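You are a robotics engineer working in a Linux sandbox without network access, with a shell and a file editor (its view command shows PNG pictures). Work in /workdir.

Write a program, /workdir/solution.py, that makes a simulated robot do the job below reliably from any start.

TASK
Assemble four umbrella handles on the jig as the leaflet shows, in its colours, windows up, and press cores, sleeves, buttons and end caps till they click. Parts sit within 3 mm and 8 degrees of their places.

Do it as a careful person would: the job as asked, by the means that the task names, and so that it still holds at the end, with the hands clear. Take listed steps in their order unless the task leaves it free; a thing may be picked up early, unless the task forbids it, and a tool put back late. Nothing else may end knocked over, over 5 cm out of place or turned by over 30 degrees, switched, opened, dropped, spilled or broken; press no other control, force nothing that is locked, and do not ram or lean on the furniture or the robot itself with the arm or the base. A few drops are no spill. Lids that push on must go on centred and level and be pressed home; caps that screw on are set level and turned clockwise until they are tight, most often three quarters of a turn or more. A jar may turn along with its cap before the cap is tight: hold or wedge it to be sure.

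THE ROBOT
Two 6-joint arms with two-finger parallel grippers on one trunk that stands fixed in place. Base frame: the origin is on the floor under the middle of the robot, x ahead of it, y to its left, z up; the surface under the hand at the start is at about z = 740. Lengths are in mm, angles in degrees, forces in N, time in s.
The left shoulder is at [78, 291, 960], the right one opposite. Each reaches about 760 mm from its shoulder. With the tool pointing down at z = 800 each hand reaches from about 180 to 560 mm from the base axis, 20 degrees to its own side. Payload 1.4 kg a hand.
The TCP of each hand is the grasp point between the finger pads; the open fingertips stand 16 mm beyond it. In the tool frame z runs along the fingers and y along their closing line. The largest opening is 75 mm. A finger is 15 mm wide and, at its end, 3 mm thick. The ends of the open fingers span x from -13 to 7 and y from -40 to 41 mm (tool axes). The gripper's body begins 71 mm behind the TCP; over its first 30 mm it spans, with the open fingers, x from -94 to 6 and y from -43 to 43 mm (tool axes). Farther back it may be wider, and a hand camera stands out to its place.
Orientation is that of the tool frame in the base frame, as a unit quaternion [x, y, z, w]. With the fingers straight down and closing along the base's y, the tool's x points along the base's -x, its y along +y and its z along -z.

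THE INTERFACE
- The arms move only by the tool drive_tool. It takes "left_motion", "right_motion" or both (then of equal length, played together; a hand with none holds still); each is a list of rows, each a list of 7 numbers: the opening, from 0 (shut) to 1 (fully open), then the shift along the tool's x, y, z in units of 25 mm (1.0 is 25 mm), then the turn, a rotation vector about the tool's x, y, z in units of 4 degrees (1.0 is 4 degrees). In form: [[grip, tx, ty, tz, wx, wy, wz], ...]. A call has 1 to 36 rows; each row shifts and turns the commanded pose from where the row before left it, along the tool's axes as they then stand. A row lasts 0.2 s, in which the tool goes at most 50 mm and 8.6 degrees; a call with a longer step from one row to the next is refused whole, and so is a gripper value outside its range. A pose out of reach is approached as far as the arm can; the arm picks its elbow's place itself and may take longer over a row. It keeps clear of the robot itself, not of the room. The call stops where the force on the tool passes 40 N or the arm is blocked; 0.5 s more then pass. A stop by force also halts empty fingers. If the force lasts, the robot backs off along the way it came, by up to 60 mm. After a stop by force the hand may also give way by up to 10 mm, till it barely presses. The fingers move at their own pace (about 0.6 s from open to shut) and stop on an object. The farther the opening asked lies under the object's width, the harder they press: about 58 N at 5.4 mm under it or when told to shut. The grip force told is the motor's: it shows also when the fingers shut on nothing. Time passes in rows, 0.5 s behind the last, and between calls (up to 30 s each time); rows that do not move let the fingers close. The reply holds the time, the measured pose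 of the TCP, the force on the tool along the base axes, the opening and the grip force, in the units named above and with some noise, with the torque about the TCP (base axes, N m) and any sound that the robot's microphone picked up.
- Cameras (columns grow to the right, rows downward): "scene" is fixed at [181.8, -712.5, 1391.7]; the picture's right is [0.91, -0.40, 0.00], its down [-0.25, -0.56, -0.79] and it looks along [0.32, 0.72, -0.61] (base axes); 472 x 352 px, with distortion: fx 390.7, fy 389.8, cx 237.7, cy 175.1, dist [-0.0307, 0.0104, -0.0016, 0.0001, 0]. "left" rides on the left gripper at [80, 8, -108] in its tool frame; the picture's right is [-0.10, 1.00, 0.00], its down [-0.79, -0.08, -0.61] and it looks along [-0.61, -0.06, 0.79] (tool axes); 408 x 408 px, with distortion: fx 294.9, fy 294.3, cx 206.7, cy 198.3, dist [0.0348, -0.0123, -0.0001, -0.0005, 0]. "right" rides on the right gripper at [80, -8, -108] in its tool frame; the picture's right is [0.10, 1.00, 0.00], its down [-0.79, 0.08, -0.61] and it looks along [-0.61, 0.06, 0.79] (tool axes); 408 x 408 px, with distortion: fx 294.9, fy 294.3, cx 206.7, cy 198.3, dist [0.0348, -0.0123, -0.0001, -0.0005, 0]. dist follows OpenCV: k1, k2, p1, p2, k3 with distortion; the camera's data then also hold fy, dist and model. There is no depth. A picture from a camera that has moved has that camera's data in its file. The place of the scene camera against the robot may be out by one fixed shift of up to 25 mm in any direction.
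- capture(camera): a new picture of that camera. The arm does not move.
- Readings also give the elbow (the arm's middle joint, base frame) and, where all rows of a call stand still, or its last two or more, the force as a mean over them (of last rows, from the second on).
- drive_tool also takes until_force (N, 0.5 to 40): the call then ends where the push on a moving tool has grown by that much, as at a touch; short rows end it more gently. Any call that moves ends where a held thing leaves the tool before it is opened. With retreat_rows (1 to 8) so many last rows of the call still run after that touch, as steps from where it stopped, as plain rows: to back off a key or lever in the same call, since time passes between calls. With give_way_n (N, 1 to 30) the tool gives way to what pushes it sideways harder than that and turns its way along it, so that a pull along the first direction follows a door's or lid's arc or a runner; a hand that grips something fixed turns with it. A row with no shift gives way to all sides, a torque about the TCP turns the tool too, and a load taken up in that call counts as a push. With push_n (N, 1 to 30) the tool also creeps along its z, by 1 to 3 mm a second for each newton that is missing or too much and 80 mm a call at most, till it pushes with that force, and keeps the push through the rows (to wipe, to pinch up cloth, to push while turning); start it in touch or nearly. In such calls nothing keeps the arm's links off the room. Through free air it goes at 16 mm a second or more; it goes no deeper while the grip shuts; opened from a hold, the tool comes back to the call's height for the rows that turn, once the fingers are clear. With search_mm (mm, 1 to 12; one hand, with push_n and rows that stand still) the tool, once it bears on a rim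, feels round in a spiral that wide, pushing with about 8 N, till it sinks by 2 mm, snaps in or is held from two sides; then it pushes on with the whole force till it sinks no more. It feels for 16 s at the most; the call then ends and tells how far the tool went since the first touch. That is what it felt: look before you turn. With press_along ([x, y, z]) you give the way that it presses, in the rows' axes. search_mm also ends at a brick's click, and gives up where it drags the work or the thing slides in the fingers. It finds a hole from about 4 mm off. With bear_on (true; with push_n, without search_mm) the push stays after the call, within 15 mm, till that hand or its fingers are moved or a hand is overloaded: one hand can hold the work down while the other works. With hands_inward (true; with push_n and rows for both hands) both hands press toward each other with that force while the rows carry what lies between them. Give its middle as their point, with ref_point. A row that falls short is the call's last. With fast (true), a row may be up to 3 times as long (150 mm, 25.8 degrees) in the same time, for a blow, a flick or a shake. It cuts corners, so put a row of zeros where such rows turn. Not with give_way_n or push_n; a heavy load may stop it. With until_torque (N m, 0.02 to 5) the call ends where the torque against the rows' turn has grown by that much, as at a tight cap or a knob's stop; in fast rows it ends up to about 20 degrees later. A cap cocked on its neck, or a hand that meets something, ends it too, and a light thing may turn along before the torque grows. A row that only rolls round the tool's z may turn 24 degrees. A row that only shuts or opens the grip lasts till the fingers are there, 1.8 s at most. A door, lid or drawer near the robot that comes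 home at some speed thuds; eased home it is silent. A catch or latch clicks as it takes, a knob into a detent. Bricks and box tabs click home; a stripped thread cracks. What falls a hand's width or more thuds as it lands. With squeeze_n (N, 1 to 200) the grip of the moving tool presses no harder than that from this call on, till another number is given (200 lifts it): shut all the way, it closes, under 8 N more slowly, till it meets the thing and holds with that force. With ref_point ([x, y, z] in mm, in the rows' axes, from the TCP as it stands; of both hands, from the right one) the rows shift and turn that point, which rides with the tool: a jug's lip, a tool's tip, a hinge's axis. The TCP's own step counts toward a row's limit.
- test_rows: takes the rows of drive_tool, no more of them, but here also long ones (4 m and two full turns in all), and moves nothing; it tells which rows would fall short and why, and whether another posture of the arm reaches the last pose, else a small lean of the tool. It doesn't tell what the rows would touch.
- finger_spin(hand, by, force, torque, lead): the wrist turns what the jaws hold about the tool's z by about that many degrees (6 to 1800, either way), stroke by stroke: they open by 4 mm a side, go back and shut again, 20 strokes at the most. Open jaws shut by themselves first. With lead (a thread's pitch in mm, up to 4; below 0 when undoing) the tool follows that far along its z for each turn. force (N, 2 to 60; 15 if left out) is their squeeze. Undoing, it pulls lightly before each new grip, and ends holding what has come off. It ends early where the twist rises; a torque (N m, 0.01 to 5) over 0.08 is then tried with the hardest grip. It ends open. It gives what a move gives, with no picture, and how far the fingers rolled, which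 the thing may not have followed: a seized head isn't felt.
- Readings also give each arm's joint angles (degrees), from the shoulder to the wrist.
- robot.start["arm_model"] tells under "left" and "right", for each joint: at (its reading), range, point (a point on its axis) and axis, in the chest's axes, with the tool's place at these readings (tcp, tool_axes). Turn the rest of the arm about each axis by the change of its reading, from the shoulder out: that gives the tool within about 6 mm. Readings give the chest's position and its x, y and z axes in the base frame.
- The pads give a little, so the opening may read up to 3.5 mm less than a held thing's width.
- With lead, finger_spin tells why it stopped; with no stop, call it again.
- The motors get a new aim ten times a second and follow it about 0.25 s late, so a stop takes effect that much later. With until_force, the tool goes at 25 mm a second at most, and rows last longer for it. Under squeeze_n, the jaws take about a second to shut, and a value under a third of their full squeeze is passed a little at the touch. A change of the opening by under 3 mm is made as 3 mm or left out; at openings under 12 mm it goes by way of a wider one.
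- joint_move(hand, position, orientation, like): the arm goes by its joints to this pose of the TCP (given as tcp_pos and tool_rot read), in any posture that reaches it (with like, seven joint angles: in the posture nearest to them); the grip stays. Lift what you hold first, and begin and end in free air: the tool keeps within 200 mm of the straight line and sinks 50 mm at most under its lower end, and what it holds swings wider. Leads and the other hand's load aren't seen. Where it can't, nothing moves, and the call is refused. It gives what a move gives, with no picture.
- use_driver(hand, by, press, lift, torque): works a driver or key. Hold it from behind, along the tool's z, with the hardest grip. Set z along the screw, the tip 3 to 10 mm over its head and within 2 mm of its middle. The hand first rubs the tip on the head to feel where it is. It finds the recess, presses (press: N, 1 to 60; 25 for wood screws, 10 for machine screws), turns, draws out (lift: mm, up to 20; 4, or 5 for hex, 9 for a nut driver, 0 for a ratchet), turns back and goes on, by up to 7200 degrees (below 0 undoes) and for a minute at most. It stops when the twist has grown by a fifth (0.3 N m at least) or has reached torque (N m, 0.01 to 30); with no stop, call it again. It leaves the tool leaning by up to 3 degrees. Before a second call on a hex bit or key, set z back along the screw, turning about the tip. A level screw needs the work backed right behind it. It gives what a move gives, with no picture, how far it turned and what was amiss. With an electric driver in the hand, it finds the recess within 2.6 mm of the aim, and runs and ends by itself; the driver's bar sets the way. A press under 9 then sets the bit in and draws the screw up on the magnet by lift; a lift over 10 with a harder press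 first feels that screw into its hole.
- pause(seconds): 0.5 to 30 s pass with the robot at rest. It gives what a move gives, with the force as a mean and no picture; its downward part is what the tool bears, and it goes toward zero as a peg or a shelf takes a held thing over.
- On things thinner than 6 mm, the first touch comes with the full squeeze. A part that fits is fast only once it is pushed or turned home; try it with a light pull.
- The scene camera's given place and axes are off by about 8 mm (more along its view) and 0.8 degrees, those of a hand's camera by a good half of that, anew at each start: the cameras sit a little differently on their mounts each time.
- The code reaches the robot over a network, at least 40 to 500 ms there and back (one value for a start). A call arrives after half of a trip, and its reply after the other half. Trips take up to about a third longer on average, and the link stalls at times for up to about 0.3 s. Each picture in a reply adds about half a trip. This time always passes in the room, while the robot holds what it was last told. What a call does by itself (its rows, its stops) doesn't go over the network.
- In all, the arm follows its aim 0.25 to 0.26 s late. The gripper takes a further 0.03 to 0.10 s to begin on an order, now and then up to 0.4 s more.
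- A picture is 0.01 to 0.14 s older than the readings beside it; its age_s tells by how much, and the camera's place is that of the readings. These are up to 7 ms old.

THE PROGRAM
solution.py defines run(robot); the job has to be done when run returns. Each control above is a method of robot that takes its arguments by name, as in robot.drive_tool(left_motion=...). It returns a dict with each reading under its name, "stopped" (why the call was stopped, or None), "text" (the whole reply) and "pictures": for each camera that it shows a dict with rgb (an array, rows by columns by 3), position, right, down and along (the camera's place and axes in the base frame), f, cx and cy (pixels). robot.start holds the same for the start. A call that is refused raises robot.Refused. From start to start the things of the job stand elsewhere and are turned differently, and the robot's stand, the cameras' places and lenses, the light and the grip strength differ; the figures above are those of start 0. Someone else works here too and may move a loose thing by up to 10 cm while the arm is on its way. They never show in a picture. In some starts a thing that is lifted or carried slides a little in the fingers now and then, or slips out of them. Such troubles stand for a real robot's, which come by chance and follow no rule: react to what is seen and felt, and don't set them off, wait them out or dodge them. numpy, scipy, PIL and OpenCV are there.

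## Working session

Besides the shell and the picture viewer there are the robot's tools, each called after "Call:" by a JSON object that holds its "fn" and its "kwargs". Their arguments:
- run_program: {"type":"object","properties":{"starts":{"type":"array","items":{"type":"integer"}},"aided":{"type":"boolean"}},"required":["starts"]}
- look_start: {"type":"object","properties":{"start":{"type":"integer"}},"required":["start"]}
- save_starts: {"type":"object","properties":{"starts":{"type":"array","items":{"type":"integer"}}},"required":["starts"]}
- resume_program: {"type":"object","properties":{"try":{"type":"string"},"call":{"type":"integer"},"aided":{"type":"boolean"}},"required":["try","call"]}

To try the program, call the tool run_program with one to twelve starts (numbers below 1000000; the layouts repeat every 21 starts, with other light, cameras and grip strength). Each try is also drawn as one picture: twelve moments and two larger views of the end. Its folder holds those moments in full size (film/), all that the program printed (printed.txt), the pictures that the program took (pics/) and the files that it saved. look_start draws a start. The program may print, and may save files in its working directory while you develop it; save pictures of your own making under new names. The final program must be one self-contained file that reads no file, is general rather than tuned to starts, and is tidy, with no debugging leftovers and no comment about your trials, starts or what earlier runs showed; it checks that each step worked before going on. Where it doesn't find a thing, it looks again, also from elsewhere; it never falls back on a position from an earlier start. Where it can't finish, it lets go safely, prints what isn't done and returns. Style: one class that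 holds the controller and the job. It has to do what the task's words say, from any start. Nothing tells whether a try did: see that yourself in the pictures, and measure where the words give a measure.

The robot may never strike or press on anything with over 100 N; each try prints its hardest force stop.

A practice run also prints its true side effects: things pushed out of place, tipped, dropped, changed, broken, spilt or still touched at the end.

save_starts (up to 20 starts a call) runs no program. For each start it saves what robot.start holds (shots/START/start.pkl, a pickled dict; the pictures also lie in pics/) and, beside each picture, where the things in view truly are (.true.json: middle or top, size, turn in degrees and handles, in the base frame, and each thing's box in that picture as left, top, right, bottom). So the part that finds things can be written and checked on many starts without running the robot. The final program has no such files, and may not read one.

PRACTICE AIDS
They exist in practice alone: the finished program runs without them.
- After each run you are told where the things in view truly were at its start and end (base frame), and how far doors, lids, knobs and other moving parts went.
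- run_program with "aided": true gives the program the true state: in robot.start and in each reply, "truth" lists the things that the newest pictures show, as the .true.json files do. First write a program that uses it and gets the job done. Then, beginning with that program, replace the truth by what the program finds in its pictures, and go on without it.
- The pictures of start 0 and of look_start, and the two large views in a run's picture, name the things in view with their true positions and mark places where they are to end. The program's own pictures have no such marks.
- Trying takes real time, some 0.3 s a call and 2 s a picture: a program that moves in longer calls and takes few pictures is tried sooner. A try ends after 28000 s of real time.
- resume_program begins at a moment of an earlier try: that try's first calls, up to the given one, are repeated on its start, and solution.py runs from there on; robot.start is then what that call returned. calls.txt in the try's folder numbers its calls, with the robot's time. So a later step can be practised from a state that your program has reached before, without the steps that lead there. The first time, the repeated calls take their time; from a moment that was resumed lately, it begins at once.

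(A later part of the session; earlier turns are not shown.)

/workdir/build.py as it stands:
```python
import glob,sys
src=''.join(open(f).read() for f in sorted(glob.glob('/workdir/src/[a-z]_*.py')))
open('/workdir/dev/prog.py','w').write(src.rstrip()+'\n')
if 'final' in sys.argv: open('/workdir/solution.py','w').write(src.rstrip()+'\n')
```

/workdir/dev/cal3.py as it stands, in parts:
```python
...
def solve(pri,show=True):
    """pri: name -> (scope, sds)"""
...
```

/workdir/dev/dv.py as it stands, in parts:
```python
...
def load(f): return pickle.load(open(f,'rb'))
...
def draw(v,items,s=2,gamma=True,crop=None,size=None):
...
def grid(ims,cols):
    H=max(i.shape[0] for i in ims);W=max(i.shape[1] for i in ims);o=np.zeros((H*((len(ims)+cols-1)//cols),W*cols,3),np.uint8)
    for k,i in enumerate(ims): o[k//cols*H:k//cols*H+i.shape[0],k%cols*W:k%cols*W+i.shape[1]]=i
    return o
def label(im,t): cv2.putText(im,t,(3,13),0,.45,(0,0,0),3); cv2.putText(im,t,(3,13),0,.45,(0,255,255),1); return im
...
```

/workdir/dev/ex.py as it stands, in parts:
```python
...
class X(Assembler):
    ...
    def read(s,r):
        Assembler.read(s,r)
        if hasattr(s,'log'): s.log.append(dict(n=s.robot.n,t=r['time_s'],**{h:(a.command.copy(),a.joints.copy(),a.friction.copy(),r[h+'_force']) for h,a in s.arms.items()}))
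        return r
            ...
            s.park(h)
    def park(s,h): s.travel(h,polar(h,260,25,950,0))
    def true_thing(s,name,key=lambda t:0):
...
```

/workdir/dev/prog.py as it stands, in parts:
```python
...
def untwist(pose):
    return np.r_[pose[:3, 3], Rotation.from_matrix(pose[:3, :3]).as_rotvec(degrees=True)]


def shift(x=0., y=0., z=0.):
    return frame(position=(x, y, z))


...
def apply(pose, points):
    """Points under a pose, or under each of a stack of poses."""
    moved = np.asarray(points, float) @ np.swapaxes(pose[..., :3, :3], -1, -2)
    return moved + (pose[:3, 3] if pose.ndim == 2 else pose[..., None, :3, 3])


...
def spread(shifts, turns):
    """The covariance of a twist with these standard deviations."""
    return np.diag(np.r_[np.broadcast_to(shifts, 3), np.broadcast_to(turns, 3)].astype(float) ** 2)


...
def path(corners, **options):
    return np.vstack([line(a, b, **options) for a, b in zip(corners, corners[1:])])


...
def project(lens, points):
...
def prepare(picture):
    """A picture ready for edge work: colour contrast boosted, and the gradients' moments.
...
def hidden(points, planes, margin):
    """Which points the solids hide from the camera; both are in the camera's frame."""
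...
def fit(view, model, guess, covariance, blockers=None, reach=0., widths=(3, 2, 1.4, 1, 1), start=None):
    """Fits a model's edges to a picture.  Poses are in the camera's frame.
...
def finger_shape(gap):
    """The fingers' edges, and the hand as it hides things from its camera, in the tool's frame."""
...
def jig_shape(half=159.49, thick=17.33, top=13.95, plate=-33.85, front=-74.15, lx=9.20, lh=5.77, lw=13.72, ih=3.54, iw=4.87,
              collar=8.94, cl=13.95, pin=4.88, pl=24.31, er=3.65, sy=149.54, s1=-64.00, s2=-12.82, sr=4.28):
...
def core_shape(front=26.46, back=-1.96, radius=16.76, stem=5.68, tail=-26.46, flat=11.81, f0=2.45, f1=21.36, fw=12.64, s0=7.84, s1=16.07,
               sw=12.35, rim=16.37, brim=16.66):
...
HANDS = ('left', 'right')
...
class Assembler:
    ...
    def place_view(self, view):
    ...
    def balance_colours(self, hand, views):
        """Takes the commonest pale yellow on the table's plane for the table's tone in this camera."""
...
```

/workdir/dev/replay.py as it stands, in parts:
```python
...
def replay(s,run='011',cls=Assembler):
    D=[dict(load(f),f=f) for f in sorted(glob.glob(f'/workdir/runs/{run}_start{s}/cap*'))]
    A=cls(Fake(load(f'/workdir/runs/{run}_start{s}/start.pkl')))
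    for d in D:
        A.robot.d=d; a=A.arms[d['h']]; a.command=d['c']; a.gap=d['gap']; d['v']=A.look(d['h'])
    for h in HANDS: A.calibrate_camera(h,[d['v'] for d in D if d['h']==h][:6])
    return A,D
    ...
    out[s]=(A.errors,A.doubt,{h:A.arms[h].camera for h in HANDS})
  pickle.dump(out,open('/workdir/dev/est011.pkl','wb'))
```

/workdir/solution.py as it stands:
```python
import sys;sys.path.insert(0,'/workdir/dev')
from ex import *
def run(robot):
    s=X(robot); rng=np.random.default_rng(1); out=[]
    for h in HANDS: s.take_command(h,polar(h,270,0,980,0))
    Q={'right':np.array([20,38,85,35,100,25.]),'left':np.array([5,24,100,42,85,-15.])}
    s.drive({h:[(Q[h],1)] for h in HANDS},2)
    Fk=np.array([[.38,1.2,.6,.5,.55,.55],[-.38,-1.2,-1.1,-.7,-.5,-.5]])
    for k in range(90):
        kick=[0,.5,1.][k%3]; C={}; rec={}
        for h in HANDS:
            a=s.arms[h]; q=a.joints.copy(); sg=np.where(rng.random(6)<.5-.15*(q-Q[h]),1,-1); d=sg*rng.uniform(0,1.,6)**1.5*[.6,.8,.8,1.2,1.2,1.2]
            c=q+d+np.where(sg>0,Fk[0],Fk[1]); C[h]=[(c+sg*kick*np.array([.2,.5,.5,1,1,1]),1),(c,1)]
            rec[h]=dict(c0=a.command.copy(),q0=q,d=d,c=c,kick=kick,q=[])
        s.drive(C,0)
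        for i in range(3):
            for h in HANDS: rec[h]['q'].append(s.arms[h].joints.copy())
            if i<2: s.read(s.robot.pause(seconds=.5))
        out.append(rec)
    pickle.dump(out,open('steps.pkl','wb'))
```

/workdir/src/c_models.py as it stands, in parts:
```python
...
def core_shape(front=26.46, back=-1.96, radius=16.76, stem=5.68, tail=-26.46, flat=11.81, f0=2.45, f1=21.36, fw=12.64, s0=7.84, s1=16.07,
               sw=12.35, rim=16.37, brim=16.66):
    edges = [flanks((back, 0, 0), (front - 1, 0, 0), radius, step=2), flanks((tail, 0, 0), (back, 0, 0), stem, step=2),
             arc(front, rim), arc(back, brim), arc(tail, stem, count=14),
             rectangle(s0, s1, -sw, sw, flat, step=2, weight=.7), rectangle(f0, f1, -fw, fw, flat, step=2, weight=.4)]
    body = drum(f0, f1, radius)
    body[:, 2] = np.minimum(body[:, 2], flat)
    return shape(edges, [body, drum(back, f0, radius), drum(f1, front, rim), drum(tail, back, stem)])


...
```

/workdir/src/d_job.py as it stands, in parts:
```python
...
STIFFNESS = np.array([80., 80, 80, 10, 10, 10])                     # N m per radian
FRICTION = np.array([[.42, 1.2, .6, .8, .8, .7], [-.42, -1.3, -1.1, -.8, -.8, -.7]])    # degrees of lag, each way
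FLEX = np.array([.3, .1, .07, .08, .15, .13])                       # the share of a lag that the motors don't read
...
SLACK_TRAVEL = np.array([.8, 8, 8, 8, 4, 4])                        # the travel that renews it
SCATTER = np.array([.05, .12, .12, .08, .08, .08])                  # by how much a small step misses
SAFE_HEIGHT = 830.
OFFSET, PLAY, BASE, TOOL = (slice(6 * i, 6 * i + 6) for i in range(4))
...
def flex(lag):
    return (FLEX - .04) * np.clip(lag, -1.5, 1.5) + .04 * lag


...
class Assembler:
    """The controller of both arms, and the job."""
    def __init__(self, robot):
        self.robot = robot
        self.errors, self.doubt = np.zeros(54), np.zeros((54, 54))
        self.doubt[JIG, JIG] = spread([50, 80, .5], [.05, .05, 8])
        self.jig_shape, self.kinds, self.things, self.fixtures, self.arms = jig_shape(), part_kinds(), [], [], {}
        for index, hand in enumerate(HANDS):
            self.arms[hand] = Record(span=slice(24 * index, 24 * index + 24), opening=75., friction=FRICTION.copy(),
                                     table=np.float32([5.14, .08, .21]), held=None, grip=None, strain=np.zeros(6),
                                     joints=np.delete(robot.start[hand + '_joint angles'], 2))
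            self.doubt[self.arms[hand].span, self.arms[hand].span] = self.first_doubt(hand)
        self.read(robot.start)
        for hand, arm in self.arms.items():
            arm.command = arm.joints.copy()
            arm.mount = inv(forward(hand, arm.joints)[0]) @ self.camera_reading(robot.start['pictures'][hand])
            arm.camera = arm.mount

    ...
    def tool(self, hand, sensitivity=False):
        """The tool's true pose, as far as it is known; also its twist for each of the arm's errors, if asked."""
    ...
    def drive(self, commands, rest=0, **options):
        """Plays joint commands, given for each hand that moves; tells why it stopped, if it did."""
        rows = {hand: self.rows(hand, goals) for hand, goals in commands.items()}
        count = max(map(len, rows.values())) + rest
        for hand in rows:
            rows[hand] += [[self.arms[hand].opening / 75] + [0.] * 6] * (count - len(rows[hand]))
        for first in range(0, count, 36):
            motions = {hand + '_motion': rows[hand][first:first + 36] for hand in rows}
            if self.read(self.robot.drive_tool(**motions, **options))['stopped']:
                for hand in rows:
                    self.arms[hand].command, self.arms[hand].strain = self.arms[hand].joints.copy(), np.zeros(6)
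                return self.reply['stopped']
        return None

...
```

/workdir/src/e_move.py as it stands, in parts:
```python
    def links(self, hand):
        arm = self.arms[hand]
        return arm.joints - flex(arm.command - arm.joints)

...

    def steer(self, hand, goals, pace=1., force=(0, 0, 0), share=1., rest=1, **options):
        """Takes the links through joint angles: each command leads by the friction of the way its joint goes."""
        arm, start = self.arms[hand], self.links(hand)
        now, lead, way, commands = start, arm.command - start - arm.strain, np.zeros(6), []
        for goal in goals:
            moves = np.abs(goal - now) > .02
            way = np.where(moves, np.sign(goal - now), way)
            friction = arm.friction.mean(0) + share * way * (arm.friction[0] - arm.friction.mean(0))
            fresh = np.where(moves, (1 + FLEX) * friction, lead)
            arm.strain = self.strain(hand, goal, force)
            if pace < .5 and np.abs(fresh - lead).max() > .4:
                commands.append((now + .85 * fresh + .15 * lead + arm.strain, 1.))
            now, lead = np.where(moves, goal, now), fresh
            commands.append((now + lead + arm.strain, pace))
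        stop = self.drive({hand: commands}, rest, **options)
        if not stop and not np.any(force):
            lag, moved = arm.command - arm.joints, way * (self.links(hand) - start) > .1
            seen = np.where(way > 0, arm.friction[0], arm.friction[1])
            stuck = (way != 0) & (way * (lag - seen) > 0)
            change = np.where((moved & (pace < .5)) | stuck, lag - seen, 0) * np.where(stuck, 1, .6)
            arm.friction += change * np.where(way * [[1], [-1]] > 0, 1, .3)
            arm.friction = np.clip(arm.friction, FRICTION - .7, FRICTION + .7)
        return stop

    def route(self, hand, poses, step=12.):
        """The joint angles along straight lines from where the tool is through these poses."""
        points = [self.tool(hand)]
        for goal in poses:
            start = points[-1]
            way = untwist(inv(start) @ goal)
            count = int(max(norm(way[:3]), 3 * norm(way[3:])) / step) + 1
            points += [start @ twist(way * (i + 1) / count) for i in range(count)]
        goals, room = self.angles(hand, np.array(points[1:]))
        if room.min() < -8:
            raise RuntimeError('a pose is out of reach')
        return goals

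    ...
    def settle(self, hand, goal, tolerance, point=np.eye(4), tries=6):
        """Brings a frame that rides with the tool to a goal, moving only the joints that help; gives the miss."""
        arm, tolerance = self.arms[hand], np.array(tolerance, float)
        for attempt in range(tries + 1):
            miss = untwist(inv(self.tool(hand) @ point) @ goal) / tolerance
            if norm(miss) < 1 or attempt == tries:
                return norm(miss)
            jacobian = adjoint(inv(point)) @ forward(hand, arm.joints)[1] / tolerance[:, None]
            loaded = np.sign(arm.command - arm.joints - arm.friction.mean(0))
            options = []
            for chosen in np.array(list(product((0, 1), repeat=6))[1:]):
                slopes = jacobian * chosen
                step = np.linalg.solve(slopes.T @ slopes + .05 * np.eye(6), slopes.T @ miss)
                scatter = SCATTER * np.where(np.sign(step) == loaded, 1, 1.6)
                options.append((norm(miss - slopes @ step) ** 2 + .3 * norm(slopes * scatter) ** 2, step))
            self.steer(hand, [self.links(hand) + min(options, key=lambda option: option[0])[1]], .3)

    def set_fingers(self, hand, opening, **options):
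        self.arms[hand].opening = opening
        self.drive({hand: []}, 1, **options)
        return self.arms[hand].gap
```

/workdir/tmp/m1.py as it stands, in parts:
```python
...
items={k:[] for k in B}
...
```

```bash
cd /workdir && python - <<'EOF'
p='/workdir/src/d_job.py'; s=open(p).read()
s=s.replace("FRICTION = np.array([[.42, 1.2, .6, .8, .8, .7], [-.42, -1.3, -1.1, -.8, -.8, -.7]])    # degrees of lag, each way",
"""FRICTION = np.array([[.42, 1.3, .65, .65, .7, .6], [-.42, -1.4, -1.2, -.85, -.6, -.55]])   # degrees of lag, each way
STEP_LAG = np.array([[.2, .98, .48, .3, .41, .32], [-.2, -1.25, -.85, -.48, -.34, -.28]])  # the same after a small step
STEP_GAIN = np.array([.33, .4, .17, .2, .18, .17])                  # more lag for each degree of a step
KICK = np.array([.1, .4, .3, .5, .5, .5])                           # the brief extra lead that frees a joint""")
s=s.replace("SCATTER = np.array([.05, .12, .12, .08, .08, .08]) ","SCATTER = np.array([.06, .14, .18, .13, .09, .09]) ")
s=s.replace("np.clip(lag, -1.5, 1.5) + .04","np.clip(lag, 1.1 * FRICTION[1], 1.1 * FRICTION[0]) + .04")
s=s.replace("friction=FRICTION.copy()","step_lag=STEP_LAG.copy()").replace(" strain=np.zeros(6),","")
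s=s.replace("self.arms[hand].command, self.arms[hand].strain = self.arms[hand].joints.copy(), np.zeros(6)","self.arms[hand].command = self.arms[hand].joints.copy()")
open(p,'w').write(s)
p='/workdir/src/e_move.py'; s=open(p).read()
a=s.index("    def steer("); b=s.index("    def route(")
s=s[:a]+'''    def steer(self, hand, goals, pace=1., share=1., **options):
        """Takes the links through joint angles: each command leads by the friction of the way its joint goes."""
        now, commands = self.links(hand), []
        lead = np.clip(self.arms[hand].command - now, *FRICTION[::-1])
        for goal in goals:
            moves = np.abs(goal - now) > .04
            lag = FRICTION.mean(0) + share * np.sign(goal - now) * (FRICTION[0] - FRICTION.mean(0))
            fresh = np.where(moves, lag + flex(lag), lead)
            if pace < .5 and np.abs(fresh - lead).max() > .4:
                commands.append((now + .85 * fresh + .15 * lead, 1.))
            now, lead = np.where(moves, goal, now), fresh
            commands.append((now + lead, pace))
        return self.drive({hand: commands}, 1, **options)

    def step(self, hand, steps):
        """Turns some links by a little, and learns how much lead that took."""
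        arm, start, way = self.arms[hand], self.links(hand), np.sign(steps)
        lag = base = np.where(way > 0, *arm.step_lag)
        for _ in range(2):
            lag = base + STEP_GAIN * np.clip(start + steps + flex(lag) - arm.joints, -1, 1)
        lag = np.where(way == 0, np.clip(arm.command - arm.joints, *(.9 * STEP_LAG[::-1])), lag)
        command = start + steps + flex(lag) + lag
        if self.drive({hand: [(command + way * KICK, 1.), (command, 1.)]}):
            raise RuntimeError('the arm met something on its way')
        short = start + steps - self.links(hand)
        arm.step_lag = np.clip(arm.step_lag + .4 * short * (way * [[1], [-1]] > 0), STEP_LAG - .35, STEP_LAG + .35)

'''+s[b:]
a=s.index("            loaded = np.sign("); b=s.index("    def set_fingers(")
s=s[:a]+'''            options = []
            for chosen in np.array(list(product((0, 1), repeat=6))[1:]):
                slopes = jacobian * chosen
                steps = np.linalg.solve(slopes.T @ slopes + .05 * np.eye(6), slopes.T @ miss) * chosen
                options.append((norm(miss - slopes @ steps) ** 2 + .4 * norm(slopes * SCATTER) ** 2, steps))
            self.step(hand, min(options, key=lambda option: option[0])[1])

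    def press(self, hand, direction, most=26.):
        """Pushes ever harder without moving the hand, till the part clicks; tells whether it did."""
        arm, start = self.arms[hand], self.tool(hand)
        command, strain = arm.command, self.strain(hand, arm.joints, direction)
        most = min(most, MOST_LAG / np.abs(strain).max())
        for force in np.minimum(np.r_[1.5, 4, np.arange(8, most + 4, 4)], most):
            stop = self.drive({hand: [(command + force * strain, .6)]})
            clicked = 'snap' in str(self.reply.get('heard'))
            if stop or clicked or norm(self.tool(hand)[:3, 3] - start[:3, 3]) > 12:
                break
        self.drive({hand: [(self.links(hand) + FRICTION.mean(0), 1.)]})
        return clicked

'''+s[b:]
open(p,'w').write(s)
p='/workdir/src/d_job.py'; s=open(p).read()
s=s.replace("SAFE_HEIGHT = 830.","MOST_LAG = 27.                                                      # beyond this the arm counts as blocked\nSAFE_HEIGHT = 830.")
open(p,'w').write(s)
p='/workdir/dev/ex.py'; s=open(p).read()
s=s.replace("a.friction.copy()","a.step_lag.copy()")
s=s.replace("    def park(s,h)","""    def settle(s,h,*a,**k):
        n=s.robot.n; r=Assembler.settle(s,h,*a,**k); print('   settle %.2f in %d'%(r,s.robot.n-n)); return r
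    def press(s,h,*a,**k):
        n=s.robot.n; r=Assembler.press(s,h,*a,**k); print('   press',r,'in',s.robot.n-n-1); return r
    def park(s,h)""")
open(p,'w').write(s)
EOF
python build.py; cat > tmp/f2.py <<'EOF'
import sys;sys.path.insert(0,'/workdir/dev')
from dv import *
ims=[]
for s,n in ((0,(21,22)),(4,(21,22))):
  for i in n:
    d=load(glob.glob(f'/workdir/runs/013_start{s}/cap_{i:03d}*')[0]); v=prepare(d['pic']); v.blockers=finger_shape(d['gap']).planes@d['camera']
    J=inv(d['pose'])@d['jig']; C=J@shift(-42.5,-120); m=core_shape()
    r=fit(v,jig_shape(),J,spread(2,.5),m.planes@inv(C),reach=6); J=r.pose
    best=max((fit(v,m,J@shift(x,-120),spread([3,.05,.05],.1)) for x in(-44,-42,-40,-38)),key=lambda r:r.support)
    print(r.quality,best.quality,untwist(inv(J)@best.pose))
    ims.append(draw(v,[(best.pose,m),(J,jig_shape(),(0,0,255),m.planes@inv(best.pose))],s=3.5,size=400))
cv2.imwrite('/workdir/tmp/a.png',grid(ims,4))
EOF
python tmp/f2.py
```

```text
0.7491891651969843 0.4799810121440866 [ -42.01 -120.03    0.      0.01    0.02   -0.01]
0.7883459270646612 0.5487135653944877 [ -41.63 -119.99    0.01    0.01   -0.01   -0.  ]
0.6682017339944399 0.41231580636927795 [ -41.77 -120.01    0.     -0.01    0.02   -0.01]
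0.6796136760777279 0.5180072260676597 [ -41.73 -119.99    0.01    0.01   -0.01   -0.04]
```

View /workdir/tmp/a.png

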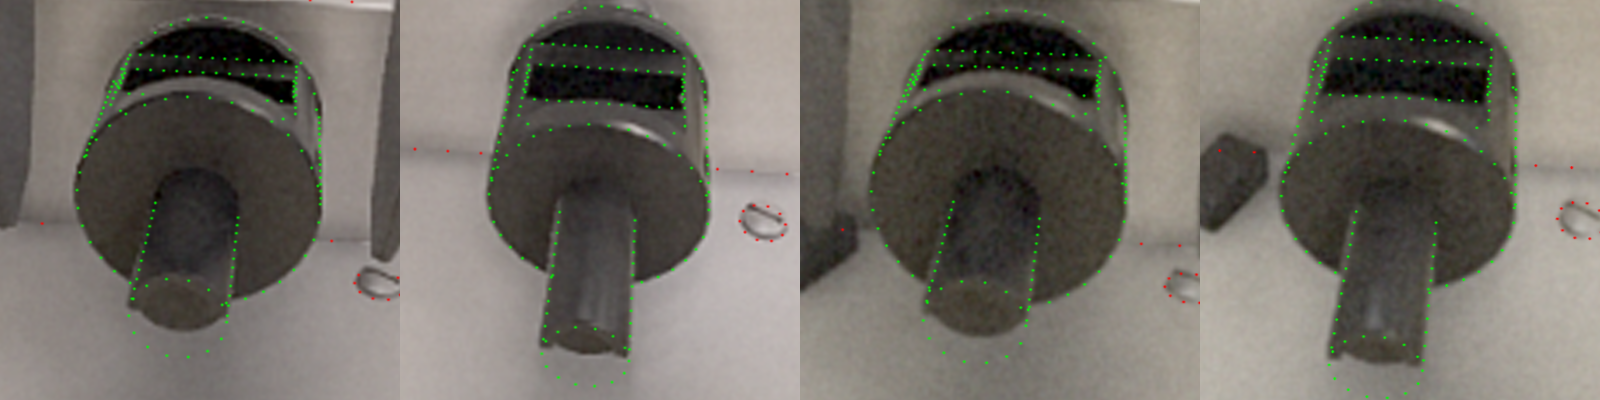

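```bash
cd /workdir && sed -i 's/arc(tail, stem, count=14),/arc(tail, stem, start=-80, end=80, count=7, weight=.6),/' src/c_models.py && python build.py && cat tmp/m1.py | head -30; cat > tmp/f3.py <<'EOF'
import sys;sys.path.insert(0,'/workdir/dev')
from dv import *
I=load('/workdir/tmp/items.pkl'); print({k:len(v) for k,v in I.items()}); print(I[list(I)[0]][0].keys())
EOF
python tmp/f3.py
```

```text
import sys;sys.path.insert(0,'dev')
from dv import *
he={k:T@shift(z=-.7) for k,T in load('dev/fing2.pkl')[1].items()}
off={'right':[.5,.05,-.3,-1.85,0,-.3],'left':[-.15,.35,0,.17,-.43,-.5]}; ex={'right':twist([0,0,0,.26,1.28,.17]),'left':twist([0,0,0,-.6,-.12,-.47])}
truth=[]
import json
for f in sorted(glob.glob('runs/006_start0/cap*')):
    for t in load(f)['truth'] or []:
        if not any(t['name']==o['name'] and norm(np.subtract(t['centre'],o['centre']))<3 for o in truth): truth.append(t)
for t in truth:
    if 'cap' in t['name'].split(): print(t)
B=dict(core=core_shape,catch=catch_shape,button=button_shape,sleeve=sleeve_shape,cap=cap_shape); M={k:b() for k,b in B.items()}
items={k:[] for k in B}
for f in sorted(glob.glob('runs/006_start0/cap*')):
    d=load(f);h=d['cam'];v=prepare(d['pic']); C=he['0',h]
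    v.blockers=finger_shape(d['r'][h+'_finger_gap']).planes@inv(C)
    q=inverse(h,campose(d['pic'])@inv(NOM[h]))[0]; W=C@inv(forward(h,q+off[h])[0]@ex[h])
    for t in d['truth']:
        k=t['name'].split()[-1]; yaw=t['yaw']+(180 if k in('core','sleeve','cap') else 0)
        T=W@shift(*t['centre'])@turn('z',yaw); u=project(v.lens,T[:3,3])
        if T[2,3]>(230 if k in('catch','button') else 280) or T[2,3]<50 or u.min()<20 or u.max()>388: continue
        if len(visible(v,T,M[k])[0])<.3*len(M[k].edges): continue
        cov=spread([5,5,3],[1.5,1.5,3 if k!='cap' else 30])
        best=max((fit(v,M[k],T,cov,reach=16,start=T@turn('z',a)) for a in((0,) if k!='cap' else range(-50,50,10))),key=lambda r:r.quality)
        items[k].append(dict(v=v,T=best.pose,T0=T,cov=cov,f=f,Q=best.quality))
for k in B:
    print(k,np.array([d['Q'] for d in items[k]]))
    print(np.array([untwist(inv(d['T0'])@d['T']) for d in items[k]][:6]))
pickle.dump(items,open('tmp/items.pkl','wb'))
{'core': 13, 'catch': 15, 'button': 18, 'sleeve': 10, 'cap': 0}
dict_keys(['v', 'T', 'T0', 'cov', 'f', 'Q'])
```

```bash
cd /workdir && cat > tmp/f3.py <<'EOF'
import sys;sys.path.insert(0,'/workdir/dev')
from dv import *
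I=load('/workdir/tmp/items.pkl'); ims=[]
for d in sorted(I['catch'],key=lambda d:d['T'][2,3])[:10]:
    s=d['T'][2,3]/28; im=draw(d['v'],[],s=s,size=320,crop=project(d['v'].lens,d['T'][:3,3]),gamma=False)
    im=np.clip((im.astype(float)-50)*1.9,0,255).astype(np.uint8); ims.append(label(im,'%.0f %s'%(d['T'][2,3],inv(d['T'])[:3,3].round())))
cv2.imwrite('/workdir/tmp/a.png',grid(ims,5))
EOF
python tmp/f3.py
```

```text
(no output)
```

View /workdir/tmp/a.png

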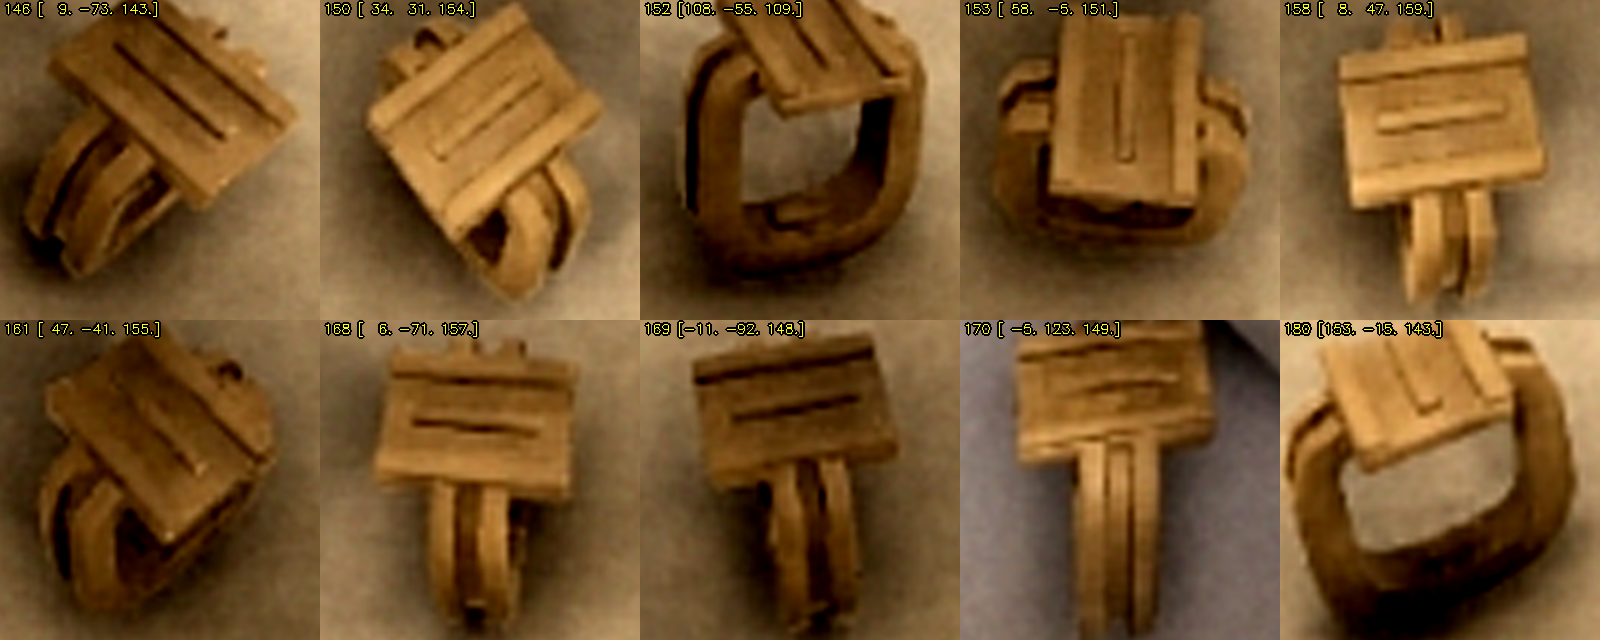

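```bash
cd /workdir && cat > tmp/f4.py <<'EOF'
import sys;sys.path.insert(0,'/workdir/dev')
from replay import *
E=load('/workdir/dev/est011.pkl'); out=[]
for s in (2,4,7,9,12,15,17,19):
    A,D=replay(s); A.errors=E[s][0]
    for h in HANDS: A.balance_colours(h,[d['v'] for d in D if d['h']==h][:10])
    for d in D:
        v=d['v']; A.place_view(v)
        if 'near' in d['f'] or 'far' in d['f']: v.tone=prepare(v.lens).tone-A.arms[d['h']].table
        else: continue
        for t in d['truth'] or []:
            if t['name'].split()[-1] not in('catch','button'): continue
            p=apply(inv(v.pose),t['centre']); u=project(v.lens,p)
            if 100<p[2]<(230 if 'near' in d['f'] else 260) and u.min()>25 and u.max()<383 and not hidden(p[None],v.blockers,3)[0]:
                out.append(dict(s=s,f=d['f'],t=t,pic=v.lens,pose=v.pose,blockers=v.blockers,table=A.arms[d['h']].table,u=u,z=p[2],jig=A.jig,camera=A.arms[d['h']].camera,gap=d['gap']))
pickle.dump(out,open('/workdir/tmp/small.pkl','wb')); print(len(out))
EOF
python tmp/f4.py; cat > tmp/f5.py <<'EOF'
import sys;sys.path.insert(0,'/workdir/dev')
from dv import *
O=load('/workdir/tmp/small.pkl'); seen={}
for o in sorted(O,key=lambda o:-o['z']): seen[(o['s'],o['t']['name'],tuple(o['t']['centre']))]=o
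ims=[]
for k in sorted(seen,key=lambda k:(k[1],k[0])):
    o=seen[k]; v=prepare(o['pic']); im=draw(v,[],s=o['z']/115,size=130,crop=o['u'],gamma=False); t=o['t']
    ims.append(label(im,'%d z%d t%d'%(o['s'],t['centre'][2]-700,t['tilt'])))
cv2.imwrite('/workdir/tmp/a.png',grid(ims,12))
EOF
python tmp/f5.py
```

```text
186
```

View /workdir/tmp/a.png

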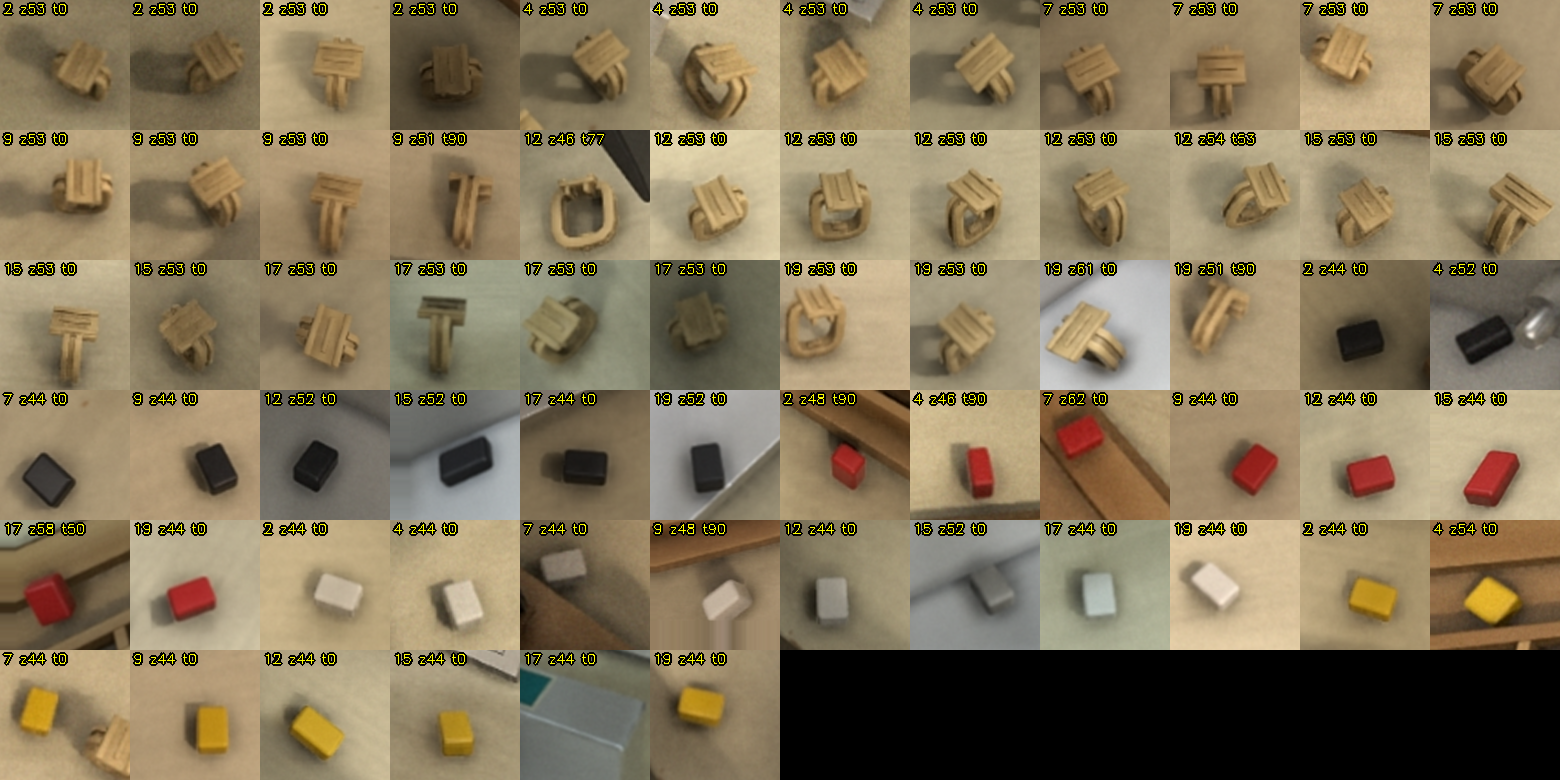

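```bash
cd /workdir && cat > tmp/f5.py <<'EOF'
import sys;sys.path.insert(0,'/workdir/dev')
from dv import *
O=load('/workdir/tmp/small.pkl'); seen={}
for o in sorted(O,key=lambda o:-o['z']): seen[(o['s'],o['t']['name'],tuple(o['t']['centre']))]=o
ims=[]
for k in sorted(seen,key=lambda k:(k[1],k[0])):
    if not('catch' in k[1] or 'white' in k[1]): continue
    o=seen[k]; v=prepare(o['pic']); t=v.tone-o['table']
    x=np.dstack([128-t[...,2]*500,128+0*t[...,0],128+t[...,1]*800]).clip(0,255).astype(np.uint8)
    v.lens=dict(v.lens,rgb=x[...,::-1]); im=draw(v,[],s=o['z']/115,size=130,crop=o['u'],gamma=False); t=o['t']
    ims.append(label(im,'%d z%d t%d'%(o['s'],t['centre'][2]-700,t['tilt'])))
cv2.imwrite('/workdir/tmp/a.png',grid(ims,12))
EOF
python tmp/f5.py
```

```text
(no output)
```

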